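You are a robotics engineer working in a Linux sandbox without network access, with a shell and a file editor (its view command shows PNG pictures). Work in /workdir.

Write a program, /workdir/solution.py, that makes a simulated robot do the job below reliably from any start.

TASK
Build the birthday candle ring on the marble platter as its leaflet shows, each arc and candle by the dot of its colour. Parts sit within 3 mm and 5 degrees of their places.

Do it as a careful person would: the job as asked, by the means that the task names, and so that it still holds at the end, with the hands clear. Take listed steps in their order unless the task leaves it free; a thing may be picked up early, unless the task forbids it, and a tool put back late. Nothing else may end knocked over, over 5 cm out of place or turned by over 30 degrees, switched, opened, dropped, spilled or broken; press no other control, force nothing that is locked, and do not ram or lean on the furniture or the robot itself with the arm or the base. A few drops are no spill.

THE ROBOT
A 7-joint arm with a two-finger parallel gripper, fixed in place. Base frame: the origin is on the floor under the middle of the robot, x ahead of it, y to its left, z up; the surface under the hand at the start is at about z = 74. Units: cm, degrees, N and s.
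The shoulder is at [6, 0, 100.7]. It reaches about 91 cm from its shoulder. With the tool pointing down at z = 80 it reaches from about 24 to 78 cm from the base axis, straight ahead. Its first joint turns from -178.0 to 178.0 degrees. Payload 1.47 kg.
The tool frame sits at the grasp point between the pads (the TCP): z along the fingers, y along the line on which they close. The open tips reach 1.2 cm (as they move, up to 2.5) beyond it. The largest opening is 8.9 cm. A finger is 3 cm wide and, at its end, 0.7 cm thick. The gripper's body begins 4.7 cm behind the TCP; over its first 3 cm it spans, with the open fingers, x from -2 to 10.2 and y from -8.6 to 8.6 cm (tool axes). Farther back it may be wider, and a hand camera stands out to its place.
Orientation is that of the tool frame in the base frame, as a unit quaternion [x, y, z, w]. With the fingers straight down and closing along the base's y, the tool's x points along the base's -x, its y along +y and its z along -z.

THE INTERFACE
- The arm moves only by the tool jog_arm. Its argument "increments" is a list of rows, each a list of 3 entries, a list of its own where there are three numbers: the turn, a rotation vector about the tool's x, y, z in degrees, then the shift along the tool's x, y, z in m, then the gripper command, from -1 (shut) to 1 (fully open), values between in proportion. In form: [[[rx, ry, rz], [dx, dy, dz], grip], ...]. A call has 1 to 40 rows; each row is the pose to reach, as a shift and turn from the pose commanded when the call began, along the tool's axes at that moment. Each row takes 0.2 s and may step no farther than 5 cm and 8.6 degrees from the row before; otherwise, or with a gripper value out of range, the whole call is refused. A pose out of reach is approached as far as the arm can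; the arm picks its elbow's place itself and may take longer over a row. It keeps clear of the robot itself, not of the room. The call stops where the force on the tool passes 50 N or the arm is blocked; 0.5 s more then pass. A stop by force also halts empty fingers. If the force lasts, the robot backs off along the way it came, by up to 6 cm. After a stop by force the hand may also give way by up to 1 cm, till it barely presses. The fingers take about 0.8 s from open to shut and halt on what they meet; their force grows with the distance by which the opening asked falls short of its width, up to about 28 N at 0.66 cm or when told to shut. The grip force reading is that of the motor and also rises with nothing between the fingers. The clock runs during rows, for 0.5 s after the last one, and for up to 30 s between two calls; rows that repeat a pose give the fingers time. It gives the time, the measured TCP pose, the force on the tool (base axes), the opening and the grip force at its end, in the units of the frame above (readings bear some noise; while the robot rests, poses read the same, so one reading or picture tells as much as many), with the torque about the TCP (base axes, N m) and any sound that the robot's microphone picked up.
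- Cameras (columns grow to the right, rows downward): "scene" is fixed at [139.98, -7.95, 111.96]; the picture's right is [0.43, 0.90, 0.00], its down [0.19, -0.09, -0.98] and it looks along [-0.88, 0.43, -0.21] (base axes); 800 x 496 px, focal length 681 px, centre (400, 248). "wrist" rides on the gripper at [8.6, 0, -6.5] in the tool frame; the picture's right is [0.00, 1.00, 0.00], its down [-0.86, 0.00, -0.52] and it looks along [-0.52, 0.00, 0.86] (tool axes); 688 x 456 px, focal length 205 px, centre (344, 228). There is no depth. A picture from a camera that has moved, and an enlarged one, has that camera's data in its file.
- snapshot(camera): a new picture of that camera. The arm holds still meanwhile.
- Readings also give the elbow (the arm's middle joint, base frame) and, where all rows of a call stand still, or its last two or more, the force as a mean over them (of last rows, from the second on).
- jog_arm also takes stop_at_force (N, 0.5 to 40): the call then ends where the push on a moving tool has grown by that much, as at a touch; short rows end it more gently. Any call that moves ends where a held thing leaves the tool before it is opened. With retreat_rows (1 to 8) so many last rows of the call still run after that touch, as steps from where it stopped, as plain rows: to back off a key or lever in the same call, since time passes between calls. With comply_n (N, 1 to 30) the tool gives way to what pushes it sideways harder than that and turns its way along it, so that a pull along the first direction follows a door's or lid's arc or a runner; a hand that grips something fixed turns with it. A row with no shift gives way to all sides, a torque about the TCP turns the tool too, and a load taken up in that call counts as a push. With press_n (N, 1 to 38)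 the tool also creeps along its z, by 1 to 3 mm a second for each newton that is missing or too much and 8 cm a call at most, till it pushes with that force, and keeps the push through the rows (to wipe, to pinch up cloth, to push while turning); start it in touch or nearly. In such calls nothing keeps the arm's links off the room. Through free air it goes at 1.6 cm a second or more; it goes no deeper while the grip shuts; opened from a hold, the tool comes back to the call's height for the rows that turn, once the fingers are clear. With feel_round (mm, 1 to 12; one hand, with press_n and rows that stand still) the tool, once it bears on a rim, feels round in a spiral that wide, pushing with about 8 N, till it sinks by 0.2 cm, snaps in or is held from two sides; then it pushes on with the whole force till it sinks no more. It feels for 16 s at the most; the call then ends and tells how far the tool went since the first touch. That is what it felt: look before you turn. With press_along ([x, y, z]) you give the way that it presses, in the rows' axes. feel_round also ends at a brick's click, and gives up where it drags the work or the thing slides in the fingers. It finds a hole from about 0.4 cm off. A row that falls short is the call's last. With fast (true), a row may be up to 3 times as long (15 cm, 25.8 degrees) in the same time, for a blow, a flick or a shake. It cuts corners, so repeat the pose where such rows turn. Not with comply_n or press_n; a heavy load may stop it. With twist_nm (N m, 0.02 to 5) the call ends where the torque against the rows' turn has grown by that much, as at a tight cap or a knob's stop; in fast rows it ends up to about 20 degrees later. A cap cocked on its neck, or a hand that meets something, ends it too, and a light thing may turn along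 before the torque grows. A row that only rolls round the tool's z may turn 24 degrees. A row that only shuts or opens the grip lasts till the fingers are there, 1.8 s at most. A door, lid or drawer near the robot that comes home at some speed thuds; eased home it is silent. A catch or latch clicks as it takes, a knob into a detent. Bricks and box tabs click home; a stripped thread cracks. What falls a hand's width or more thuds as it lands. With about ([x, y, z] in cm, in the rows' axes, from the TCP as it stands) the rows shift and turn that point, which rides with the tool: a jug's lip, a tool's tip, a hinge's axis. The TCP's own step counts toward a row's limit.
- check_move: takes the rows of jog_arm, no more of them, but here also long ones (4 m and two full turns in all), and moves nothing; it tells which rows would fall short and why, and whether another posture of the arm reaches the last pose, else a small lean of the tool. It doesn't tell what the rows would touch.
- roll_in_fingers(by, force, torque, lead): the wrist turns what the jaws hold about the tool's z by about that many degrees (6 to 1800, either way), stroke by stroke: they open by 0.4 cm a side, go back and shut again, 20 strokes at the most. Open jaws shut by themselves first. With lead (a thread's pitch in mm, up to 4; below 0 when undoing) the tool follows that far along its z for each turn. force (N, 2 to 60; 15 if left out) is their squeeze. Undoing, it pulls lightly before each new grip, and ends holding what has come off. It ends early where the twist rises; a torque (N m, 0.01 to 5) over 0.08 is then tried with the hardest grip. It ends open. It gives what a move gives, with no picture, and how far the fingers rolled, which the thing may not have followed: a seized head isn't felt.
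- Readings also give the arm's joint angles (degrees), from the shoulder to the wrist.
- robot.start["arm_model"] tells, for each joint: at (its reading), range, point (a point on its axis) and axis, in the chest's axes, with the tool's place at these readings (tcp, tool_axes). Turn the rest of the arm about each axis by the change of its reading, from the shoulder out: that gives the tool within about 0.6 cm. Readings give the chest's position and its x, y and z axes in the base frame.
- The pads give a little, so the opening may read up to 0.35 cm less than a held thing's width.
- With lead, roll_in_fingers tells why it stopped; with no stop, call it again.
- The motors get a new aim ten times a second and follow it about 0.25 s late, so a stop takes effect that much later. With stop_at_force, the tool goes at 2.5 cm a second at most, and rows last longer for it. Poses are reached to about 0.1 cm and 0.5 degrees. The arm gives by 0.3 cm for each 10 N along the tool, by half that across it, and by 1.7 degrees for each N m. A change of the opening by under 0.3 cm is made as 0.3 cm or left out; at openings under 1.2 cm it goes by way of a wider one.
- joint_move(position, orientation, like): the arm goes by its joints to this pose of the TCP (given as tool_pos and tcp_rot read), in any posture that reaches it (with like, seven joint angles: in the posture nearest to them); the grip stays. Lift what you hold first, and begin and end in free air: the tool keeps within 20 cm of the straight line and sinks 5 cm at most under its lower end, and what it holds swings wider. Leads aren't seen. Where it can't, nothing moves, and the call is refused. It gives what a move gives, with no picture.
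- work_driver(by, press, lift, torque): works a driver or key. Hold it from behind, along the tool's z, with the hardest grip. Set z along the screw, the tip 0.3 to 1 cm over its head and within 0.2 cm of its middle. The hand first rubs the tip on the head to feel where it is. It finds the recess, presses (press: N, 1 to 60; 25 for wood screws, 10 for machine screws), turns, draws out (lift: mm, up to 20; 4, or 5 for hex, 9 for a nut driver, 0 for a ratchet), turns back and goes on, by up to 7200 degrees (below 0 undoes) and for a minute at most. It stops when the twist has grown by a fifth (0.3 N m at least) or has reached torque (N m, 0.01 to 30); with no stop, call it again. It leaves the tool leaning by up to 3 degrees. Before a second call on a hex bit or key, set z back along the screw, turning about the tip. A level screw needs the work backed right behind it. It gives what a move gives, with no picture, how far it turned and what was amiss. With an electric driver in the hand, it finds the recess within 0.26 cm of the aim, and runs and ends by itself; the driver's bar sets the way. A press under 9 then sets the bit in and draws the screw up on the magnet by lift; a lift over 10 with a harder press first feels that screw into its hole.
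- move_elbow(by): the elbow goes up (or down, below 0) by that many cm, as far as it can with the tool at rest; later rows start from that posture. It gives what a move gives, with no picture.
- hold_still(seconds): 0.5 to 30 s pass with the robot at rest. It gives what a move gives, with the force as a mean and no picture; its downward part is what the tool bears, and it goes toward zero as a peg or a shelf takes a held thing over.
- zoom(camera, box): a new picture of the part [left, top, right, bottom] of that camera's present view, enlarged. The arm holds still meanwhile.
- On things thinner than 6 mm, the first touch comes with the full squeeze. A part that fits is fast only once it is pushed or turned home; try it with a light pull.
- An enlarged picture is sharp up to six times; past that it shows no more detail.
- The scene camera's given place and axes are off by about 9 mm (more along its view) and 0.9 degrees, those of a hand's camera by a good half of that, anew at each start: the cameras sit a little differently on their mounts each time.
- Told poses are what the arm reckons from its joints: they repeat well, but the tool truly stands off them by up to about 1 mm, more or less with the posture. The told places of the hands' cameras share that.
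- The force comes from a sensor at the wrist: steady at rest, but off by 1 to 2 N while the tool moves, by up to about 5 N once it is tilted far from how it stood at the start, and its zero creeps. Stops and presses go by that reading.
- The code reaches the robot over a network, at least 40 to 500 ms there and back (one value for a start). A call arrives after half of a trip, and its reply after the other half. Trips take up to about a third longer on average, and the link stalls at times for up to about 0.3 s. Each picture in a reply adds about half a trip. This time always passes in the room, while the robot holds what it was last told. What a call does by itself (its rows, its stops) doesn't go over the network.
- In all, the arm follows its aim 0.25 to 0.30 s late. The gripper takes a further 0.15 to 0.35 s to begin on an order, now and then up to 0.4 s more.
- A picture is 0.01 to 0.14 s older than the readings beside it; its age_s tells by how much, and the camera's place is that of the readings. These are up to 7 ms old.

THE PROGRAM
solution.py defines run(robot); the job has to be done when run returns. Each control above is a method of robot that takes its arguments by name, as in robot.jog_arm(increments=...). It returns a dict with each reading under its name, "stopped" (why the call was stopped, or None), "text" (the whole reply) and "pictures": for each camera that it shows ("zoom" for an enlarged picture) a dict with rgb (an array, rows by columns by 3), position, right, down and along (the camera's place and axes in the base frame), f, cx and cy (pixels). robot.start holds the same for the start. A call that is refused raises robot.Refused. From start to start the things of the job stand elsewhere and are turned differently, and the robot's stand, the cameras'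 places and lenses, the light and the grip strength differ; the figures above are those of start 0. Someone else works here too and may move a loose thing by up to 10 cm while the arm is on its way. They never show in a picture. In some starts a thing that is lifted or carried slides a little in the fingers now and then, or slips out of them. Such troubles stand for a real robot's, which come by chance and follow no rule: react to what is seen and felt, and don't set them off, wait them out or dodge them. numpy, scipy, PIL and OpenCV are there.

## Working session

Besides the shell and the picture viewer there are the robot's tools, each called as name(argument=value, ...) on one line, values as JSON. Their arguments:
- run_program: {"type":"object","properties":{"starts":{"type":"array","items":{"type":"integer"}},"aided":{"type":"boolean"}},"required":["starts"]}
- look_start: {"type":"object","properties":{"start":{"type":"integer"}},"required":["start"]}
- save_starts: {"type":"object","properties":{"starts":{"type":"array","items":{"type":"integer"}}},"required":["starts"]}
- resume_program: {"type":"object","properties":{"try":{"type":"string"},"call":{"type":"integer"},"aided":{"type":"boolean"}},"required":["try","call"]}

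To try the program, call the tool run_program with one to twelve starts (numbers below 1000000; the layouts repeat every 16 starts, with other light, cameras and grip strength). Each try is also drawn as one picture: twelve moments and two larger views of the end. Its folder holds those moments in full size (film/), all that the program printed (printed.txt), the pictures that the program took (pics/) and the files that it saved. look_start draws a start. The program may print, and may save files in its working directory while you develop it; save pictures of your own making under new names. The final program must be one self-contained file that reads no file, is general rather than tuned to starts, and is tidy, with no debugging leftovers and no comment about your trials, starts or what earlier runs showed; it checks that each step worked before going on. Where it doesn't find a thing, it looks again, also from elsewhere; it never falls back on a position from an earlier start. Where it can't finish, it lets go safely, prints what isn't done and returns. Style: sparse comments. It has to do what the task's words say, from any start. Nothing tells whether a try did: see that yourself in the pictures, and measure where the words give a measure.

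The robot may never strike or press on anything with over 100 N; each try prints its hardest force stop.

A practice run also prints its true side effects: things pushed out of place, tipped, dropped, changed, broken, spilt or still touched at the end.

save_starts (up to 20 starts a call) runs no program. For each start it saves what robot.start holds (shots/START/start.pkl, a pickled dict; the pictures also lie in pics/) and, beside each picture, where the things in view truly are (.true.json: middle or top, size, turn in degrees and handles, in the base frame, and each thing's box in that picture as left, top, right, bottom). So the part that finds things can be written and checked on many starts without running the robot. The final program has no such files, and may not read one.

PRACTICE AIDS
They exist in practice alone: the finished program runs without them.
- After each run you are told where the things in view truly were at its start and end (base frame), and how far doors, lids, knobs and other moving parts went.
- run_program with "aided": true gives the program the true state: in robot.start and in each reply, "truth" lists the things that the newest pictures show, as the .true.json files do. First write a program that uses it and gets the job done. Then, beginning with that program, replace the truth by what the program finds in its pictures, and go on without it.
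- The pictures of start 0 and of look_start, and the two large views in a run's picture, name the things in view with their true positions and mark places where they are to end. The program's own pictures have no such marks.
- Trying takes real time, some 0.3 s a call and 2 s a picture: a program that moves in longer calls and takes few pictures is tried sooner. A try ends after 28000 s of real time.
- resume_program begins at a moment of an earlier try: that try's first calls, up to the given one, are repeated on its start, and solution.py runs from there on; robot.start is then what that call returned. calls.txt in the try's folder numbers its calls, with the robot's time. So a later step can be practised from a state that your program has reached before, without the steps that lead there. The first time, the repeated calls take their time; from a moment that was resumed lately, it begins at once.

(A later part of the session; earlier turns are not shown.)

```bash
cd /workdir && cat src/g_job.py
```

```text
# ---------------------------------------------------------------- the job

STEPS = ([("arc", colour) for colour in COLOURS] + [("stem", None), ("hat", None)]
         + [("cup", colour) for colour in COLOURS] + [("candle", colour) for colour in COLOURS])
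HOSTS = {"hat": "stem", "cup": "arc", "candle": "cup"}
SEARCH_ORDER = ("arc", "hat", "candle", "cup", "stem")
# Where the camera looks from: azimuth beside the platter's, distance from the shoulder, height, lean.
SURVEY = ((-33, 44, 31, 28), (0, 44, 31, 28), (33, 44, 31, 28),
          (42, 41, 31, -3), (6, 41, 31, -3), (-30, 41, 31, -3),
          (-40, 58, 33, 28), (-14, 60, 33, 28), (12, 60, 33, 28), (38, 58, 33, 28),
          (20, 50, 35, 55), (5, 50, 35, 55), (-10, 50, 35, 55))
HIGH = 22.0


def paint_of(step):
    return {"stem": "cream", "hat": "red", "cup": "yellow"}.get(step[0], step[1])


def host_of(step):
    return (HOSTS[step[0]], step[1]) if step[0] in HOSTS else None


def name_of(step):
    return f"{step[0]} by the {step[1]} dot" if step[1] else f"toadstool {step[0]}"


def misplacement(thing, pose):
    """How far the thing is shifted and turned from the pose."""
    turned = norm(turn_vector(inverse(pose) @ thing.pose))
    if thing.kind != "arc":
        turned = angle_between(pose[:3, 2], thing.pose[:3, 2])
    return norm(thing.middle - thing.at(pose).middle), turned


class Builder:
    def __init__(self, robot):
        self.robot, self.arm, self.world = robot, Arm(robot), World()
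        self.lenses = {"wrist": Lens(), "scene": Lens()}
        self.views = []
        self.held = self.site = self.in_hand = self.taken_from = None
        self.setbacks, self.given_up = 0, {}

    # ------------------------------------------------------------ looking

    def view(self, picture, camera):
        return View(picture, self.lenses[camera], self.arm.gap, None if camera == "wrist" else self.arm.pose)

    def wide_view(self):
        return self.view(self.robot.snapshot(camera="wrist")["pictures"]["wrist"], "wrist")

    def close_view(self, points, margin, camera="wrist"):
        whole = self.view(self.robot.start["pictures"][camera], camera)
        if camera == "wrist":
            whole.told = self.arm.pose @ MOUNT
        pixels = whole.project((points[:, None] + margin * np.vstack([np.eye(3), -np.eye(3)])).reshape(-1, 3))
        low = np.clip(pixels.min(0), 0, whole.size - 40)
        high = np.clip(pixels.max(0), low + 40, whole.size)
        reply = self.robot.zoom(camera=camera, box=[int(edge) for edge in (*low, *high)])
        return self.view(reply["pictures"]["zoom"], camera)

    def overlook(self, heading, radius, height, lean):
        rotation = pointing_down(heading, lean)
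        eye = SHOULDER * (1, 1, 0) + polar(heading, radius, self.world.level + height)
        return self.wide_view() if self.arm.swing_to(frame(eye - rotation @ MOUNT[:3, 3], rotation)) else None

    def circle(self, thing, distance, twists=(-80, 0, 80), margin=1.5):
        """Close views of the thing from several sides."""
        views, heading = [], azimuth(thing.middle)
        for twist in twists:
            for back, lean in itertools.product(distance + np.array([0, 4, 8]), (0, 15, 30, 42)):
                rotation = turn(polar(heading - 90, lean)) @ pointing_down(heading + twist)
                pose = frame(thing.middle - back * rotation[:, 2], rotation)
                if (effort(pose, self.world.centre) < np.inf and min(self.world.hand_room(pose, FULL_GAP)) > 1.6
                        and self.arm.can_follow(self.route(pose))):
                    self.travel(pose)
                    views.append(self.close_view(thing.skin, margin))
                    break
        return views

    def find_platter(self):
        """Looks round until the dots on the hub are seen, and notes roughly where it is."""
        heading = azimuth(self.world.centre if self.world.platter else self.arm.pose[:3, 3])
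        for aside in (0, 15, 40, -15, -40, -80, 80):
            view = self.overlook(np.clip(heading + aside, -100, 100), 46, 38, 30)
            dots = find_dots(view, self.world.level + HUB_TOP) if view else None
            if dots is not None:
                self.world.set_platter(*platter_from(dots))
                return
        raise Trouble("the platter is not to be seen")

    def calibrate_wrist(self, views):
        lens = self.lenses["wrist"]
        sightings = [(view, find_dots(view, self.world.level + HUB_TOP)) for view in views]
        sightings = [(view, view.project(dots)) for view, dots in sightings if dots is not None]
        if len(sightings) < 4:
            raise Trouble("the platter's dots were not seen often enough")
        pose, angles, errors = calibrate(lens, sightings)
        log("calibrated", pose, errors, lens.offset)
        if np.sort(errors)[-2] > 0.2:
            lens.offset = np.eye(4)
            raise Trouble("the views of the platter do not agree")
        self.world.set_platter(pose, angles)
        lens.white = table_white(views, self.world.centre)
        for view in views:
            view.forget_colours()

    def track_platter(self, views):
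        """Measures the platter anew, and searches round its place if it has been moved."""
        world = self.world
        views = best_views(world.platter[1], views, 6)
        for _ in range(2):
            score = fit(world.built, views, world.built, ON_LEVEL, 0.5)
            log("tracked", score, world.platter[0].pose)
            if score > 0.5:
                return
            hub, dots = world.platter[1], [thing for thing in world.platter if thing.kind == "dot"]
            shifts = lattice(spread(12, 0.4), spread(12, 0.4), [0])
            pose = shifted(hub.pose, shifts[rim_scores(hub, shifts, views, [], 0.4).argmax()])
            moves = [pose @ frame(rotation=turn(Z * yaw)) @ inverse(hub.pose) for yaw in range(0, 360, 4)]
            move = max(moves, key=lambda m: sum(rim_scores(dot.at(m @ dot.pose), np.zeros((1, 3)), views, [], 0.3)[0]
                                                for dot in dots))
            world.set_platter(move @ hub.pose, list(world.dot_angles.values()))
        raise Trouble("the platter is not to be seen")

    def survey(self):
        """Looks over the table from many sides and notes where everything is."""
        world, first_time = self.world, self.lenses["wrist"].white is None
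        self.arm.grip(FULL_GAP)
        if first_time:
            self.find_platter()
            self.views = self.circle(world.platter[1], 17, (-100, 100, 0), 3)
        heading = azimuth(world.centre) + (0, 6, -6)[self.setbacks % 3]
        views = [view for view in (self.overlook(heading + aside, *rest) for aside, *rest in SURVEY) if view]
        self.straighten()
        if len(views) < 6:
            raise Trouble("the table cannot be looked over")
        if first_time:
            self.calibrate_wrist(self.views + views)
        keep("survey", views=views, things=world.things)
        self.track_platter(views)
        self.views = views
        for step in reversed(STEPS):
            bears_another = any(host_of(other) == step for other in world.seated)
            if step in world.seated and not bears_another and not self.sits_well(step, views):
                del world.seated[step]
        if len(world.seated) < len(STEPS):
            self.find_parts()
        if self.lenses["scene"].white is None:
            self.calibrate_scene()

    def find_parts(self):
        world = self.world
        leaflet = find_leaflet(self.views, world.centre)
        world.fixtures = [leaflet] if leaflet else [thing for thing in world.fixtures if thing.kind == "leaflet"]
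        search = Search(self.views, world.centre, 46, world.built + world.fixtures)
        rack = search.find("rack", "wood")
        world.fixtures += [rack] if rack else []
        missing = sorted((step for step in STEPS if step not in world.seated), key=lambda s: SEARCH_ORDER.index(s[0]))
        world.loose = [thing for thing in (search.find(step[0], paint_of(step)) for step in missing) if thing]
        for step in missing:
            for thing in self.parts_for(step):
                shift, turned = misplacement(thing, world.seat(step))
                if shift < 0.25 and turned < 4:
                    world.seated[step] = thing.at(world.seat(step))
                    world.loose.remove(thing)

    def parts_for(self, step):
        return [thing for thing in self.world.loose if (thing.kind, thing.paint) == (step[0], paint_of(step))]

    def calibrate_scene(self):
        world = self.world
        view = self.close_view(world.centre + polar(np.arange(0, 360, 30), 22, 4), 5, "scene")
        view.lens.white = table_white([view], world.centre)
        align_roughly(view, world.things)
        score = align(view, world.things, [], (2, 2, 2, 1.5, 1.5, 1.5), 1.2)
        log("scene", score, view.lens.offset)
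        keep("scene", view=view, things=world.things)

    def sits_well(self, step, views):
        seated = self.world.seated[step]
        thing, others = seated.at(seated.pose), [other for other in self.world.things if other is not seated]
        score = fit([thing], best_views(thing, views, 6), others, (0.2, 0.2, 0.03, 2, 2, 2), 0.3)
        shift, turned = misplacement(thing, self.world.seat(step))
        log("sits", step, score, shift, turned)
        return score > 0.45 and shift < 0.3 and turned < 5

    # ------------------------------------------------------------ moving

    def route(self, end):
        """A way up, across and down. Parts are carried as low as is clear, so that they cannot fall far."""
        start, world = self.arm.aim, self.world
        points = hand_skin(round(max(self.arm.opening, self.arm.gap), 1))[0][::3]
        if self.held:
            points = np.vstack([points, apply(self.in_hand, self.held.shape.skin)])
        step, height = (2.2, 2.0) if self.held else (3.5, 13.0)
        across, tops = [start] + sweep(start, end, step), []
        for pose in across:
            cloud = apply(pose, points)
            rises = np.arange(max(0.0, world.level + height - cloud[:, 2].min()), 18)
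            tops.append(pose[2, 3] + next((rise for rise in rises if world.room(cloud + Z * rise) > 1.4), 18))
        tops = ndimage.maximum_filter1d(tops, 3)
        tops = np.minimum(np.maximum.accumulate(tops), np.maximum.accumulate(tops[::-1])[::-1])
        log("route", np.round(tops - start[2, 3]).astype(int)) if self.held else None
        way = [start, *(shifted(pose, Z * (top - pose[2, 3])) for pose, top in zip(across, tops)), end]
        return [pose for a, b in zip(way, way[1:]) for pose in straight(a, b, 1.5 if a is start or b is end else step + 1)]

    def travel(self, end):
        arm = self.arm
        way = self.route(end)
        if not arm.can_follow(way):
            self.straighten()
            way = self.route(end)
            if not arm.can_follow(way):
                raise Trouble("a pose is out of reach")
        if not arm.follow(way + [end]):
            raise Trouble(arm.reply["stopped"] or "the arm fell short")
        log("joints", np.round(self.arm.reply["joint angles"]).astype(int), np.array(self.arm.reply["elbow"]), end[:3, 3])

    def straighten(self):
        """Raises the hand and points it down, with the arm in its plain posture."""
        arm = self.arm
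        if arm.line(shifted(arm.aim, Z * max(0.0, self.world.level + HIGH - arm.aim[2, 3])), 3.0):
            heading, radius = azimuth(arm.aim[:3, 3]), np.clip(norm((arm.aim[:3, 3] - SHOULDER)[:2]), 38, 50)
            arm.swing_to(frame(SHOULDER * (1, 1, 0) + polar(heading, radius, arm.aim[2, 3]), pointing_down(heading)))

    def set_down(self, pose):
        """Lays the held part at a pose, or else on whatever is below it, and lets go."""
        arm, rest = self.arm, pose @ inverse(self.in_hand)
        with contextlib.suppress(Trouble):
            self.travel(shifted(rest, Z * 3))
        arm.line(shifted(arm.aim, Z * min(0.0, rest[2, 3] - 0.1 - arm.aim[2, 3])), 0.2, stop_at_force=3)
        self.release()

    def back_off(self):
        """Puts back what is held and raises the hand."""
        arm = self.arm
        arm.grip(arm.opening)
        if self.held and self.still_holds():
            self.set_down(self.taken_from)
        elif arm.opening == 0:
            arm.grip(min(FULL_GAP, arm.gap + 0.9))
        self.held = None
        self.straighten()

    # ------------------------------------------------------------ taking

    def examine(self, thing):
        """Makes sure of the pose of a part that is not standing, and of which end is which."""
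        self.arm.opening = FULL_GAP
        views = self.circle(thing, 9) + best_views(thing, self.views, 2)
        others = [other for other in self.world.things if other is not thing]
        fits = [(fit([guess], views, others, ANY_WAY, 0.5), guess) for guess in (thing, turned_over(thing))]
        log("examined", *fits[0], *fits[1])
        score, best = max(fits, key=first)
        if score < 0.4:
            raise Trouble("the part is not where it was seen")
        thing.pose = best.pose
        self.views = self.views + views[:-2]

    def choose(self, thing, targets):
        """The cheapest plan that the arm can follow, or None."""
        @functools.lru_cache(maxsize=None)
        def in_reach(numbers):
            pose = np.reshape(numbers, (4, 4))
            return self.arm.can_follow(sweep(self.arm.aim, shifted(pose, Z * 9)) + straight(shifted(pose, Z * 9), pose, 2))

        for plan in plans(self.world, thing, targets)[:30]:
            if all(in_reach(tuple(pose.ravel())) for pose in (thing.pose @ plan.hold, plan.put)):
                return plan
        return None

    def look_again(self, thing):
        """From just above the part, makes sure that it and its neighbours are where they were seen."""
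        others = [other for other in self.world.things if other is not thing]
        before, view = thing.pose, self.close_view(thing.skin, 1.2)
        if settle(thing, self.world.level) is not ON_LEVEL:
            fit_at_rest(thing, [view] + best_views(thing, self.views, 4), others, self.world.level)
        score = fit_part(thing, [view], others, ON_LEVEL, 0.5)
        log("look", thing, score, thing.pose[:3, 3] - before[:3, 3])
        keep("look", view=view, thing=thing, others=others)
        if score < 0.55 or misplacement(thing, before)[0] > 0.6:
            raise Trouble("the part is not where it was seen")
        neighbours = [other for other in self.world.loose + self.world.fixtures
                      if other is not thing and other.distance(thing.middle) < 16]
        view = self.wide_view() if neighbours and self.setbacks < 3 else None
        for other in neighbours if view else []:
            edges = gather_edges([other], [view], self.world.things, 0.3)
            if edges and edges.rim.sum() > 25 and edges.painted[edges.rim].mean() < 0.25:
                log("gone", other, edges.painted[edges.rim].mean())
                keep("gone", view=view, thing=other, others=others)
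                raise Trouble("something next to the part has been moved")

    def still_holds(self):
        return abs(self.arm.gap - self.site.width + 0.1) < 0.45

    def take(self, thing, plan):
        arm = self.arm
        arm.opening = plan.opening
        grasp = thing.pose @ plan.hold
        tips = apply(grasp, hand_skin(round(plan.opening, 1))[0])[:, 2].min()
        rise = Z * max(4.0, thing.skin[:, 2].max() + 2.0 - tips)
        self.travel(shifted(grasp, rise))
        self.look_again(thing)
        grasp = thing.pose @ plan.hold
        if not (arm.line(shifted(grasp, rise - Z * 1.1)) and arm.line(grasp, 0.4, stop_at_force=5)):
            raise Trouble("the fingers met something on their way down")
        log("at grasp", inverse(grasp) @ arm.pose, arm.force)
        arm.grip(0.0)
        self.held, self.site, self.taken_from = thing, plan.site, thing.pose
        self.in_hand = inverse(arm.pose) @ thing.pose
        log("gap", arm.gap, arm.force)
        if not self.still_holds():
            raise Trouble("the fingers did not close on the part")
        self.world.loose.remove(thing)
        if abs(thing.skin[:, 2].min() - self.world.level) < 0.2:
            self.world.vacated.append(np.append(thing.middle[:2], self.world.level))
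        if thing.kind != "arc":
            self.in_hand = centred(self.in_hand, plan.site.height)
        view = self.close_view(apply(arm.pose @ self.in_hand, thing.shape.skin), 0.8)
        thing.pose = view.tool @ self.in_hand
        keep("gripped", view=view, thing=thing, others=self.world.things)
        score = fit([thing], [view], self.world.things, (0.1, 0.1, FIXED, FIXED, FIXED, 3 if thing.kind == "arc" else FIXED), 0.2)
        log("gripped", score, inverse(view.tool) @ thing.pose @ inverse(self.in_hand))
        self.in_hand = inverse(view.tool) @ thing.pose

    # ------------------------------------------------------------ fitting

    def check_hold(self):
        """Finds out whether the part has slid in the fingers; the scene camera gives the view from the side."""
        thing, world = self.held, self.world
        if not self.still_holds():
            raise Trouble("the part slipped out of the fingers")
        skin = apply(self.arm.pose @ self.in_hand, thing.shape.skin)
        view, side = self.close_view(skin, 1.0), self.close_view(skin - Z, 5, "scene")
        thing.pose = view.tool @ self.in_hand
        align(side, world.built, world.loose + [thing], (0.2, 0.2) + (FIXED,) * 4, 0.3)
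        keep("hold", view=view, side=side, thing=thing, others=self.world.things)

        def support(guess):
            return sum(weight * agreement(gather_edges([guess], [picture], world.things, 0.1))
                       for picture, weight in ((view, 1.0), (side, 0.4)))

        best = support(thing) + 0.12
        for lean in (0, -8, 8, -18, 18, -30, 30):
            guess = thing.at(view.tool @ frame(Z, turn(Y * lean)) @ frame(-Z) @ inverse(view.tool) @ thing.pose)
            fit([guess], [view, side], world.things, (0.5, 0.05, 0.5, 0.5, 10, 2), 0.8, view.tool)
            score = support(guess)
            log("hold", self.arm.gap, lean, support(thing), score, inverse(view.tool) @ guess.pose @ inverse(thing.pose) @ view.tool, "SLID" * (score > best))
            if score > best:
                best, self.in_hand = score, inverse(view.tool) @ guess.pose
            if best > 0.72:
                break

    def find_seat(self, step):
        """Measures the seat from where the hand is now."""
        world = self.world
        others = world.things + [self.held.at(self.arm.pose @ self.in_hand)]
        view, before = self.wide_view(), world.centre
        score = fit(world.built, [view], others, (0.5, 0.5, FIXED, FIXED, FIXED, 3), 0.5)
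        log("platter", score, world.centre - before)
        keep("seat", view=view, others=others)
        if score < 0.4:
            raise Trouble("the platter is not where it was seen")
        seat = world.seat(step)
        if step[0] in ("cup", "candle"):
            host = world.seated[HOSTS[step[0]], step[1]]
            seen = host.at(host.pose)
            view = self.close_view(seat[None, :3, 3] + Z, 3.0)
            score = fit([seen], [view], [other for other in others if other is not host], (0.05, 0.05) + (FIXED,) * 4, 0.2)
            log("host", score, seen.middle - host.middle)
            seat = shifted(seat, seen.middle - host.middle)
        return seat

    def tool_for(self, target, like):
        """The pose of the tool nearest to `like` that has the held part at the target."""
        part = inverse(target) @ like @ self.in_hand
        spin = 0 if self.held.kind == "arc" else bearing(turn(swing(part[:3, 2], Z)) @ part[:3, 0])
        return target @ frame(rotation=turn(Z * spin)) @ inverse(self.in_hand)

    def insert(self, step, put):
        arm, depth = self.arm, JOINT_DEPTHS[step[0]]
        self.travel(shifted(put, Z * (depth + 1.6)))
        for attempt in range(3):
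            seat = self.find_seat(step)
            self.check_hold()
            put = self.tool_for(seat, put)
            if min(self.world.hand_room(put, arm.gap + 0.9)) < -0.2:
                raise Trouble("the part has slid too far in the fingers")
            if not arm.line(shifted(put, Z * (depth + 0.3)), 0.7):
                raise Trouble("the part met something over its seat")
            arm.line(shifted(put, -Z * 0.3), 0.15, stop_at_force=8)
            log("pushed", arm.pose[:3, 3] - put[:3, 3], arm.force)
            if 0.18 < arm.pose[2, 3] - put[2, 3] < depth + (0.3 if attempt else -0.1):
                arm.follow([arm.aim] * 2, press_n=12, feel_round=4, press_along=(-arm.aim[2, :3]).tolist())
                arm.aim = arm.pose
                log("felt", arm.pose[:3, 3] - put[:3, 3], arm.force)
            if arm.pose[2, 3] - put[2, 3] <= 0.18:
                return
            arm.line(shifted(arm.aim, Z * (put[2, 3] + depth + 1.6 - arm.aim[2, 3])), 0.7)
        raise Trouble("the part does not go into its seat")

    def release(self):
        arm, thing = self.arm, self.held
        thing.pose = arm.pose @ self.in_hand
        self.held = None
        arm.opening = arm.gap + 0.9
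        arm.follow([arm.pose] * 3)
        tips = apply(arm.pose, hand_skin(round(arm.opening, 1))[0])[:, 2].min()
        if not arm.line(shifted(arm.aim, Z * max(4.0, thing.skin[:, 2].max() + 2.5 - tips)), 1.0):
            raise Trouble("the hand did not come clear")

    def carry_out(self, steps):
        """Does one of the steps, which all take the same sort of part."""
        world = self.world
        parts = self.parts_for(steps[0])
        if not parts:
            raise Trouble("the part is not to be seen")
        seats = {step: world.seat(step) for step in steps}
        for thing in sorted(parts, key=lambda part: -part.tilt - norm(part.middle - SHOULDER)):
            if thing.tilt > 25:
                self.examine(thing)
            plan = self.choose(thing, seats)
            for tilt, lift in itertools.product(REST_TILTS[thing.kind], (0.0, 1.3)):
                plan = plan or self.choose(thing, world.resting_places(thing, tilt, lift))
            if plan:
                break
        else:
            raise Trouble("the part cannot be gripped where it is")
        log("PLAN", thing, plan.target, plan.cost, plan.opening, *[np.array([norm(tilt_and_twist(p)[0]), tilt_and_twist(p)[1]]).round() for p in (thing.pose @ plan.hold, plan.put)])
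        self.take(thing, plan)
        if plan.target not in seats:
            self.set_down(plan.put @ self.in_hand)
            raise Trouble("the part could only be laid down elsewhere")
        self.insert(plan.target, plan.put)
        self.release()
        world.seated[plan.target] = thing.at(world.seat(plan.target))
        near = self.close_view(thing.skin, 1.0)
        self.straighten()
        if not (self.sits_well(plan.target, [near]) or self.sits_well(plan.target, [self.close_view(thing.skin, 1.0)])):
            raise Trouble("the part does not sit as it should")

    def next_steps(self):
        """The first open step, or all open cups, since these may go in any order."""
        seated = self.world.seated
        ready = [step for step in STEPS if step not in seated and step not in self.given_up
                 and (host_of(step) is None or host_of(step) in seated)]
        return [step for step in ready if step == ready[0] or step[0] == ready[0][0] == "cup"]

    def build(self):
        """Works through the steps, with a survey at the start, after each setback and at the end."""
        known = checked = False
        for _ in range(90):
            steps = self.next_steps() if known else []
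            if checked and not steps:
                break
            try:
                if steps:
                    checked = False
                    self.carry_out(steps)
                    self.setbacks = 0
                else:
                    self.back_off()
                    self.survey()
                    known = checked = True
            except (Trouble, self.robot.Refused) as trouble:
                log("TROUBLE", steps[:1], trouble)
                known, self.setbacks = False, self.setbacks + 1
                if self.setbacks >= 6:
                    self.given_up = {**dict.fromkeys(steps or STEPS, trouble), **self.given_up}
                    self.setbacks, checked = 0, not steps
        with contextlib.suppress(Trouble, self.robot.Refused):
            self.back_off()
        for step in STEPS:
            if step not in self.world.seated:
                print(f"Not done: {name_of(step)} ({self.given_up.get(step, 'an earlier step is missing')}).")


def run(robot):
    Builder(robot).build()
```

```bash
cd /workdir && cat src/c_shapes.py src/d_vision.py
```

```text
# ---------------------------------------------------------------- shapes

def flat_distance(outline, holes=()):
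    """Signed distance to a polygon with round holes, as a function of two coordinate arrays."""
    outline = np.asarray(outline, float)
    low, high = outline.min(0) - 3, outline.max(0) + 3
    cell = (high - low).max() / 900
    inside = np.zeros(((high - low) / cell).astype(int)[::-1] + 2, np.uint8)
    cv2.fillPoly(inside, [np.round((outline - low) / cell).astype(np.int32)], 1)
    for centre, radius in holes:
        cv2.circle(inside, np.round((centre[:2] - low) / cell).astype(int).tolist(), round(radius / cell), 0, -1)
    table = cell * (cv2.distanceTransform(1 - inside, cv2.DIST_L2, 5) - cv2.distanceTransform(inside, cv2.DIST_L2, 5))

    def distance(a, b):
        near_a, near_b = np.clip(a, low[0], high[0]), np.clip(b, low[1], high[1])
        rows, columns = ((near_b - low[1]) / cell + 0.5).astype(int), ((near_a - low[0]) / cell + 0.5).astype(int)
        return table[rows, columns] + np.maximum(abs(a - near_a), abs(b - near_b))
    return distance


def loft_edges(rings, first_cap=-Z):
    """Edges of a stack of rings, as rows of: start, end, and the normals of the two faces that meet there."""
    rings = np.asarray(rings)
    onward = np.roll(rings, -1, 1)
    faces = unit(np.cross((onward - rings)[:-1] + (onward - rings)[1:], rings[1:] - rings[:-1]))
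    cap = np.broadcast_to(first_cap, rings[:1].shape)
    around = np.stack([rings, onward, np.concatenate([cap, faces]), np.concatenate([faces, -cap])], 2)
    upward = np.stack([rings[:-1], rings[1:], np.roll(faces, 1, 1), faces], 2)
    return np.concatenate([around.reshape(-1, 4, 3), upward.reshape(-1, 4, 3)])


def circles(profile, centre=(0, 0, 0)):
    return [polar(np.arange(0, 360, 7.5), radius, z) + centre for radius, z in profile]


class Shape:
    """A solid: points along its edges, for matching it to pictures, and its signed distance."""

    def __init__(self, edges, distance, bare=None):
        self.distance = distance
        lengths = norm(edges[:, 1] - edges[:, 0])
        counts = np.ceil(lengths / 0.25).astype(int)
        share = np.concatenate([(np.arange(n) + 0.5) / n for n in counts])[:, None]
        start, end, self.face_a, self.face_b = np.repeat(edges, counts, 0).transpose(1, 0, 2)
        self.points = start + share * (end - start)
        self.tangents = unit(end - start)
        self.lengths = np.repeat(lengths / counts, counts)
        self.sharp = (self.face_a * self.face_b).sum(1) < 0.78
        self.bare = bare(self.points) if bare else np.zeros(len(self.points), bool)
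        self.middle = (self.points.min(0) + self.points.max(0)) / 2
        self.radius = norm(self.points - self.middle).max()
        self.skin = self.points[np.unique(np.round(self.points / 0.45), axis=0, return_index=True)[1]]


def turned_shape(profile, bare=None):
    flat = flat_distance(profile + [(-radius, z) for radius, z in profile[::-1]])
    return Shape(loft_edges(circles(profile)), lambda p: flat(np.hypot(p[..., 0], p[..., 1]), p[..., 2]), bare)


def slab_shape(outline, height, chamfer, holes=()):
    outline = np.array([(point[0], point[1], 0) for point in outline], float)
    normals = np.cross(unit(np.roll(outline, -1, 0) - outline), Z)
    before = np.roll(normals, 1, 0)
    inset = outline - chamfer * (normals + before) / (1 + (normals * before).sum(1))[:, None]
    edges = [loft_edges([inset, outline + chamfer * Z, outline + (height - chamfer) * Z, inset + height * Z])]
    for centre, r in holes:
        bore = [(r + 0.12, height), (r, height - 0.12), (r, 0.12), (r + 0.12, 0)]
        edges.append(loft_edges(circles(bore, centre), Z))
    flat = flat_distance(outline[:, :2], holes)

    def distance(p):
        side, level = flat(p[..., 0], p[..., 1]), abs(p[..., 2] - height / 2) - height / 2
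        return np.where((side > 0) & (level > 0), np.hypot(side, level), np.maximum(side, level))
    return Shape(np.concatenate(edges), distance)


def board_shape(length, width, height):
    return slab_shape(np.array([(-1, -1), (1, -1), (1, 1), (-1, 1)]) * (length / 2, width / 2), height, 0.08)


RING_INNER, RING_MIDDLE, RING_OUTER = 5.6, 7.7, 9.8
MARBLE_TOP, HUB_TOP, DOT_CIRCLE, PIN_FROM_DOT = 2.0, 3.2, 4.2, 27.0
LEAFLET_LEAN, LEAFLET_WIDTH, LEAFLET_HEIGHT = 30.0, 42.0, 30.6

ARC = slab_shape(
    [*polar(np.linspace(0.15, 89.85, 25), RING_OUTER), (0.03, 8.2), (-1.3, 8.6), (-1.3, 6.8), (0.03, 7.2),
     *polar(np.linspace(89.7, 0.3, 19), RING_INNER), (7.14, 0.03), (6.73, 1.35), (8.67, 1.35), (8.26, 0.03)],
    2.0, 0.08, [(polar(45, RING_MIDDLE), 0.82), (polar(45 + PIN_FROM_DOT, RING_MIDDLE), 0.34)])
CUP = turned_shape([(0.7, 0), (0.8, 0.1), (0.79, 1.3), (1.15, 1.3), (1.6, 1.63), (1.56, 1.7), (1.1, 1.5),
                    (0.8, 1.5), (0.8, 2.7), (0.675, 2.7), (0.575, 2.57), (0.57, 0.4)])
STEM = turned_shape([(0.49, 0), (0.59, 0.1), (0.59, 1.1), (1.08, 1.1), (1.4, 1.82), (1.3, 3.0), (0.9, 5.0),
                     (0.4, 5.0), (0.4, 5.8), (0.31, 5.9)], bare=lambda p: np.hypot(p[:, 0], p[:, 1]) < 0.62)
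HAT = turned_shape([(2.38, 0), (2.49, 0.3), (2.46, 1.1), (2.08, 1.75), (1.2, 2.25), (0.2, 2.4)])
CANDLE = turned_shape([(0.44, 0), (0.53, 0.1), (0.535, 2.3), (0.6, 3.0), (0.57, 8.8), (0.19, 10.0)])
WICK = turned_shape([(0.1, 10.0), (0.1, 10.8)])
MARBLE = turned_shape([(10.8, 0), (10.8, 1.8), (10.55, MARBLE_TOP)])
HUB = turned_shape([(5.5, MARBLE_TOP), (5.5, 3.08), (5.38, HUB_TOP), (0.71, HUB_TOP), (0.61, 3.1), (0.61, 2.05)])
PIN = turned_shape([(0.3, 0), (0.3, 1.3), (0.2, 1.4)])
DOT = turned_shape([(0.85, 0), (0.85, 0.02)])
RACK = board_shape(10.4, 25.0, 2.0)
LEAFLET = board_shape(LEAFLET_HEIGHT, LEAFLET_WIDTH + 4, 2.0)

PAINTS = COLOURS + ("wood", "cream")
SHAPES = {"arc": ARC, "cup": CUP, "stem": STEM, "hat": HAT, "candle": CANDLE, "wick": WICK, "marble": MARBLE,
          "hub": HUB, "pin": PIN, "dot": DOT, "rack": RACK, "leaflet": LEAFLET}


class Thing:
    def __init__(self, kind, paint, pose):
        self.kind, self.paint, self.pose = kind, paint, pose
        self.shape = SHAPES[kind]

    def at(self, pose):
        return Thing(self.kind, self.paint, pose)

    @property
    def middle(self):
        return apply(self.pose, self.shape.middle)

    @property
    def skin(self):
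        return apply(self.pose, self.shape.skin)

    @property
    def tilt(self):
        return angle_between(self.pose[:3, 2], Z)

    def distance(self, points):
        return self.shape.distance(apply(inverse(self.pose), points))


def hand_boxes(gap):
    """The hand as boxes (low and high corner) in the tool frame; the first four are the fingers."""
    tip, y = tip_reach(gap), gap / 2
    one_side = [((-1.52, y, tip - 4.0), (1.52, y + 0.7, tip)),
                ((-1.0, y + 0.3, tip - 4.0), (1.0, y + 1.25, tip - 0.75)),
                ((-1.4, y + 0.3, tip - 5.1), (1.4, y + 2.1, tip - 3.7)),
                ((-1.4, 0.6 * y, -4.7), (1.4, y + 3.4, tip - 4.5)),
                ((-0.8, y + 2.0, tip - 9.5), (0.8, 0.8 * y + 5.2, tip - 5.4 - 0.2 * y))]
    boxes = [np.sort(np.array(box) * (1, side, 1), 0) for box in one_side for side in (1, -1)]
    return np.array(boxes + [((-2.5, -5.2, -8.0), (2.5, 5.2, -4.7)),
                             ((-3.7, -5.2, -15.5), (3.7, 5.2, -8.0)),
                             ((-5.9, -2.0, -12.2), (-3.7, 2.0, -8.0)),
                             ((3.7, -0.6, -12.8), (7.5, 0.6, -9.0)),
                             ((7.5, -1.4, -10.0), (11.0, 1.4, -6.4)),
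                             ((-4.8, -4.8, -27.0), (4.8, 4.8, -15.5))])


@functools.lru_cache(maxsize=64)
def hand_skin(gap):
    """Points on the hand, and the extra room that each of them is to be given."""
    points, extra = [], []
    for index, (low, high) in enumerate(hand_boxes(gap)):
        spacing, room = (0.4, 0.0) if index < 4 else (0.8, 0.35) if index < 11 else (1.4, 0.7)
        grid = lattice(*[np.linspace(a, b, int((b - a) / spacing) + 2) for a, b in zip(low, high)])
        grid = grid[(np.isclose(grid, low) | np.isclose(grid, high)).any(1)]
        points.append(grid)
        extra.append(np.full(len(grid), room))
    return np.concatenate(points), np.concatenate(extra)


# ---------------------------------------------------------------- pictures

MOUNT = frame((8.544, -0.047, -6.516), turn(Y * -31.12) @ turn(Z * 90))
RAY_STEPS = 0.1 * 1.17 ** np.arange(30)


def ramp(value, zero, one):
    return np.clip((value - zero) / (one - zero), 0, 1)


class Lens:
    """What is learnt about a camera: its offset on the mount and its colour cast."""

    def __init__(self):
        self.offset = np.eye(4)
        self.white = None


class View:
    """One picture. The tool's pose need not be given where it is of the hand camera."""

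    def __init__(self, picture, lens, gap, tool=None):
        axes = Rotation.from_matrix(np.array([picture["right"], picture["down"], picture["along"]]).T)
        self.told = frame(picture["position"], axes.as_matrix())
        self.tool = self.told @ inverse(MOUNT) if tool is None else tool
        self.lens, self.gap, self.rgb = lens, gap, np.asarray(picture["rgb"], np.uint8)
        self.focal, self.centre = picture["f"], np.array([picture["cx"], picture["cy"]]) - 0.5
        self.size = np.array(self.rgb.shape[1::-1])

    @property
    def eye(self):
        return self.told @ self.lens.offset

    def balanced(self):
        white = self.lens.white
        if white is None:
            pixels = self.rgb[::4, ::4].reshape(-1, 3).astype(float)
            paleness = 3 * pixels.min(1) - 2 * pixels.max(1) - 255 * (pixels.max(1) > 250)
            white = np.median(pixels[paleness >= np.percentile(paleness, 75)], 0) + 1e-3
        return cv2.GaussianBlur(self.rgb.astype(np.float32), (0, 0), 0.7) * np.float32(white.mean() / white / 170)

    def contrast(self):
        return cv2.transform(self.balanced, np.array([[0.3, 0.4, 0.3], [1.2, -1.2, 0], [0.9, 0.9, -1.8]]))

    def paints(self):
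        """For each of PAINTS, how much each pixel looks like it. Brass counts as yellow."""
        hue, saturation, value = cv2.split(cv2.cvtColor(self.balanced, cv2.COLOR_RGB2HSV))
        hue = (hue + 60) % 360 - 60
        vivid = ramp(saturation, 0.25, 0.4) * ramp(value * saturation, 0.04, 0.09)
        warm = vivid * ramp(hue, 13, 19) * ramp(hue, 72, 62)
        golden = ramp(hue + 50 * np.maximum(saturation - 0.62, 0), 31.5, 35.5)
        cream = (ramp(saturation, 0.05, 0.09) * ramp(saturation, 0.38, 0.3) * ramp(value, 0.25, 0.35)
                 * ramp(hue, 12, 22) * ramp(hue, 75, 60))
        green = ramp(saturation, 0.16, 0.28) * ramp(value * saturation, 0.025, 0.05) * ramp(abs(hue - 130), 35, 25)
        return np.stack([warm * golden, vivid * ramp(abs(hue), 17, 11), vivid * ramp(abs(hue - 229), 12, 9), green,
                         warm * (1 - golden), cv2.morphologyEx(cream, cv2.MORPH_OPEN, np.ones((3, 3)))])

    def forget_colours(self):
        for name in ("balanced", "contrast", "paints"):
            vars(self).pop(name, None)

    def project(self, points):
        local = apply(inverse(self.eye), points)
        pixels = local[..., :2] / np.maximum(local[..., 2:], 1e-3) * self.focal + self.centre
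        return np.clip(pixels, -1e4, 1e4)

    def rays(self, pixels):
        flat = (np.asarray(pixels, float) - self.centre) / self.focal
        return unit(np.concatenate([flat, np.ones_like(flat[..., :1])], -1) @ self.eye[:3, :3].T)

    def on_level(self, pixels, z):
        rays, origin = self.rays(pixels), self.eye[:3, 3]
        return origin + rays * (z - origin[2]) / np.minimum(rays[..., 2:], -1e-3)

    def within(self, pixels, border=2):
        return ((pixels >= border) & (pixels <= self.size - 1 - border)).all(-1)

    def cells(self, pixels):
        index = np.clip(pixels + 0.5, 0, self.size - 1).astype(int)
        return index[..., 1], index[..., 0]

    def paint_at(self, paint, pixels):
        return self.paints[(paint, *self.cells(pixels))]

    def behind_hand(self, points, margin=0.06):
        to_tool = inverse(self.tool)
        origin = apply(to_tool, self.eye[:3, 3])
        rays = (apply(to_tool, points) - origin)[:, None, None] + 1e-9
        boxes = hand_boxes(self.gap)[:11] + np.array([-margin, margin])[:, None]
        crossings = (boxes - origin) / rays
        enter, leave = crossings.min(2).max(2), crossings.max(2).min(2)
        return ((enter < leave) & (enter > 0) & (enter < 1)).any(1)

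    def open_pixels(self):
        width, height = self.size
        grid = lattice(np.arange(4, height, 8), np.arange(4, width, 8))[:, ::-1]
        hidden = self.behind_hand(self.eye[:3, 3] + 50 * self.rays(grid), 0.2)
        coarse = hidden.reshape(-1, len(range(4, width, 8))).astype(np.uint8)
        return cv2.resize(coarse, (int(width), int(height)), interpolation=cv2.INTER_NEAREST) == 0

    def sees(self, points, things):
        """Which points lie in the picture with neither the hand nor one of the things before them."""
        seen = self.within(self.project(points)) & ~self.behind_hand(points)
        back = unit(self.eye[:3, 3] - points)
        for thing in things:
            offset, radius = thing.middle - points, thing.shape.radius
            along = (offset * back).sum(1)
            near = np.flatnonzero(seen & (norm(offset - np.maximum(along, 0)[:, None] * back) < radius))
            if not len(near):
                continue
            start, way = apply(inverse(thing.pose), points[near]), back[near] @ thing.pose[:3, :3]
            travel = np.maximum(along[near] - radius, 0.15)
            for _ in range(14):
                distance = thing.shape.distance(start + way * travel[:, None])
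                seen[near[distance < 0]] = False
                travel += np.maximum(distance, 0) + 0.12
        return seen


# ---------------------------------------------------------------- matching shapes to pictures

def outline(thing, view, count):
    """Points on the edges that the thing shows: place, outward direction, paint, and whether on its rim."""
    shape = thing.shape
    back = unit(apply(inverse(thing.pose), view.eye[:3, 3]) - shape.points)
    front_a, front_b = (shape.face_a * back).sum(1) > 0, (shape.face_b * back).sum(1) > 0
    grazed = front_a != front_b
    weight = shape.lengths * norm(np.cross(shape.tangents, back))
    total = np.cumsum(weight * (grazed + 0.4 * (front_a & front_b & shape.sharp)))
    index = np.unique(np.searchsorted(total, (np.arange(count) + 0.5) / count * total[-1]))
    points, back = shape.points[index], back[index]
    outward = unit(np.cross(shape.tangents[index], back))
    outward *= np.sign((outward * (shape.face_a + shape.face_b)[index]).sum(1) + 1e-9)[:, None]
    ray = back[:, None] * RAY_STEPS[RAY_STEPS < 2 * shape.radius, None]
    shown = shape.distance((points + 0.04 * outward)[:, None] + ray).min(1) > 0
    rim = grazed[index] & (shape.distance((points + 0.08 * outward)[:, None] - ray).min(1) > 0)
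    paint = np.where(shape.bare[index], PAINTS.index("wood"), PAINTS.index(thing.paint))
    return apply(thing.pose, points[shown]), outward[shown] @ thing.pose[:3, :3].T, paint[shown], rim[shown]


def rim_scores(thing, shifts, views, others, band):
    """For each shift of the thing, how well its paint lies just inside its rim and not just outside."""
    total, weight = np.zeros(len(shifts)), 0.3
    for view in views:
        points, outward, paint, rim = outline(thing, view, 110)
        seen = rim & view.sees(points, others)
        if seen.sum() < 5:
            continue
        moved = points[seen] + shifts[:, None]
        inner, outer = (view.paint_at(paint[seen], view.project(moved + s * outward[seen])) for s in (-band, band))
        total += (inner - 0.8 * outer).sum(1) / rim.sum()
        weight += seen.sum() / rim.sum()
    return total / weight


Edges = collections.namedtuple("Edges", "points outward offset weight pixel rim painted")


def find_edges(thing, view, others, reach):
    """Looks across each edge of the thing's outline for the edge in the picture."""
    count = int(np.clip(110 * thing.shape.radius, 60, 260))
    points, outward, paint, rim = outline(thing, view, count)
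    seen = view.sees(points, others)
    if seen.sum() < 4:
        return None
    points, outward, paint, rim = points[seen], outward[seen], paint[seen], rim[seen]
    pixels = view.project(points)
    across = (view.project(points + 0.01 * outward) - pixels) / 0.01
    pixel, across = 1 / norm(across), unit(across)
    span = np.maximum(reach / pixel, 2.0)
    stride = max(0.5, np.median(span) / 25)
    half = max(1, round(1 / stride))
    steps = spread(np.median(span) * 1.3 + 4 * half * stride, stride)
    line = pixels[:, None] + across[:, None] * steps[:, None]
    aside = (across[:, ::-1] * (1, -1) * np.clip(0.03 / pixel, 0.5, 2.0)[:, None])[:, None]
    colour = sum(cv2.remap(view.contrast, (line + side * aside).astype(np.float32), None, cv2.INTER_LINEAR,
                           borderMode=cv2.BORDER_REPLICATE) for side in (-1, 0, 1)) / 3
    change = norm(ndimage.gaussian_filter1d(colour, 0.8 * half, axis=1, order=1, mode="nearest")) * 3 * half
    own = ndimage.uniform_filter1d(view.paint_at(paint[:, None], line), 2 * half - 1, axis=1)
    inner, outer = np.roll(own, 2 * half, 1), np.roll(own, -2 * half, 1)
    before, after = np.roll(change, 1, 1), np.roll(change, -1, 1)
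    merit = change / (change + 0.12) * np.where(rim[:, None], 0.1 + inner * (1.1 - 0.8 * outer), 0.4)
    merit *= (change >= before) & (change > after) & (change > 0.035) & (abs(steps) <= 1.3 * span[:, None])
    merit[:, :2 * half] = merit[:, -2 * half:] = 0
    best = np.arange(len(points)), (merit * np.exp(-0.5 * (steps / span[:, None]) ** 2)).argmax(1)
    fine = 0.5 * (before - after)[best] / np.minimum((before + after - 2 * change)[best], -1e-6)
    offset = (steps[best[1]] + stride * np.clip(fine, -0.5, 0.5)) * pixel
    weight = merit[best] * (rim | (span * pixel < 0.16))
    return Edges(points, outward, offset, weight, pixel, rim, inner[best])


def gather_edges(things, views, others, reach):
    found = [find_edges(thing, view, [other for other in others if other is not thing], reach)
             for view in views for thing in things if thing.paint]
    found = [edges for edges in found if edges]
    return Edges(*map(np.concatenate, zip(*found))) if found else None


def agreement(edges):
    """The share of a rim that the pictures confirm."""
    if edges is None:
        return 0.0
    close = np.exp(-0.5 * (edges.offset / np.maximum(0.05, 1.1 * edges.pixel)) ** 2)
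    return float((close * ramp(edges.weight, 0.02, 0.16))[edges.rim].sum() / (edges.rim.sum() + 2))


def fit(things, views, others, freedom, reach=0.5, about=None):
    """Moves the things, as one body, onto their edges in the views and returns the agreement.

    freedom: the spread allowed in three shifts and three turns, in the frame `about`."""
    about = frame(things[0].middle) if about is None else about
    stiffness = np.diag(1 / np.square(np.concatenate([freedom[:3], np.radians(freedom[3:])])))
    starts, change = [inverse(about) @ thing.pose for thing in things], np.zeros(6)
    for span in [r for r in (1.2, 0.8, 0.8, 0.5, 0.5, 0.3, 0.2, 0.12, 0.08, 0.07) if r <= reach]:
        edges = gather_edges(things, views, others, span)
        if edges is None:
            return 0.0
        outward = edges.outward @ about[:3, :3]
        slopes = np.hstack([outward, np.cross(apply(inverse(about), edges.points) - change[:3], outward)])
        trust = edges.weight / np.hypot(0.05, 1.5 * edges.pixel) ** 2
        step = np.zeros(6)
        for softness in (1.0, 0.6, 0.35, 0.25):
            misfit = (edges.offset - slopes @ step) / np.maximum(softness * span, 0.7 * edges.pixel)
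            weighted = slopes.T * trust / (1 + misfit ** 2) ** 2
            step = np.linalg.solve(weighted @ slopes + stiffness, weighted @ edges.offset - stiffness @ change)
        change += step
        for thing, start in zip(things, starts):
            thing.pose = about @ frame(change[:3], turn(np.degrees(change[3:]))) @ start
    return agreement(gather_edges(things, views, others, 0.1))


def fit_part(thing, views, others, freedom, reach, about=None):
    """Like fit, but also tries an arc further round its own circle, where its long edges match just as well."""
    start, best = thing.pose, (-1.0, thing.pose)
    for angle in (0, -6, 6, -12, 12) if thing.kind == "arc" else (0,):
        thing.pose = start @ frame(rotation=turn(Z * angle))
        best = max(best, (fit([thing], views, others, freedom, reach, about), thing.pose), key=first)
        if not 0.25 < best[0] < 0.76:
            break
    score, thing.pose = best
    return score


def align(view, things, others, freedom, reach):
    """Corrects the camera's offset so that the things, whose places are known, meet their edges."""
    copies = [thing.at(thing.pose) for thing in things]
    about = frame(things[0].middle, turn(swing(Z, things[0].middle - view.eye[:3, 3])))
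    score = fit(copies, [view], copies + others, freedom, reach, about)
    view.lens.offset = inverse(view.told) @ things[0].pose @ inverse(copies[0].pose) @ view.eye
    return score


def align_roughly(view, things):
    shifts = lattice(spread(6, 0.4), spread(6, 0.4)) @ view.eye[:3, :2].T
    scores = sum(rim_scores(thing, shifts, [view], [], 0.4) for thing in things if thing.paint)
    view.lens.offset = inverse(view.told) @ shifted(view.eye, -shifts[np.argmax(scores)])


def find_dots(view, z):
    """The middles of the hub's four dots, in the order of COLOURS, or None."""
    blobs = []
    for paint in range(4):
        mask = ((view.paints[paint] > 0.5) & view.open_pixels).astype(np.uint8)
        blobs.append([])
        for contour in cv2.findContours(mask, cv2.RETR_LIST, cv2.CHAIN_APPROX_NONE)[0]:
            if len(contour) < 7 or not view.within(contour).all():
                continue
            rim = view.on_level(contour[:, 0], z)
            m, pixel = cv2.moments(rim[:, :2].astype(np.float32)), norm(np.diff(rim, axis=0)).mean()
            if max(0.15, 0.7 - 2.5 * pixel) < np.sqrt(m["m00"] / np.pi) < 1.1 and m["nu20"] + m["nu02"] < 0.18:
                blobs[-1].append((m["m10"] / m["m00"], m["m01"] / m["m00"], z))
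    square = DOT_CIRCLE * np.array([2 ** 0.5] * 4 + [2, 2])
    best, least = None, 0.06
    for dots in map(np.array, itertools.product(*blobs)):
        ratios = np.sort([norm(a - b) for a, b in itertools.combinations(dots, 2)]) / square
        error = np.ptp(ratios) / 2 + abs(ratios.mean() - 1) / 3
        between = view.project(dots.mean(0) + (dots - dots.mean(0)) @ turn(Z * 45))
        if error < least and view.paint_at(PAINTS.index("wood"), between).mean() > 0.4:
            best, least = dots, error
    return best


def platter_from(dots):
    """The platter's pose, with x towards the first dot, and each dot's angle on it."""
    angles = np.array([bearing(dot - dots.mean(0)) for dot in dots])
    return frame(dots.mean(0) - Z * HUB_TOP, turn(Z * angles[0])), np.round(wrap(angles - angles[0]) / 90) * 90


def calibrate(lens, sightings):
    """Solves for the camera's offset and the platter's pose from (view, dot pixels) pairs.

    Returns that pose, each dot's angle on the platter and each view's remaining error."""
    view, pixels = sightings[0]
    rough, angles = platter_from(view.on_level(pixels, NOMINAL_TABLE + HUB_TOP))

    def misses(values):
        lens.offset = frame(values[:3], turn(values[3:6]))
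        places = values[6:9] + polar(values[9] + angles, DOT_CIRCLE, HUB_TOP + 0.02)
        return np.array([(v.project(places) - seen) / v.focal * norm(v.eye[:3, 3] - places.mean(0))
                         for v, seen in sightings])

    def costs(values):
        return np.concatenate([misses(values).ravel() / 0.03, values[:6] / 0.7, [(values[8] - NOMINAL_TABLE) / 0.3]])

    values = least_squares(costs, [0] * 6 + [*rough[:3, 3], bearing(rough[:3, 0])], loss="soft_l1").x
    return frame(values[6:9], turn(Z * values[9])), angles, norm(misses(values)).mean(1)


def table_white(views, centre):
    ring = centre + polar(np.arange(0, 360, 4), 13)
    return np.median(np.vstack([view.rgb[view.cells(view.project(ring))][view.sees(ring, [])] for view in views]), 0)
```

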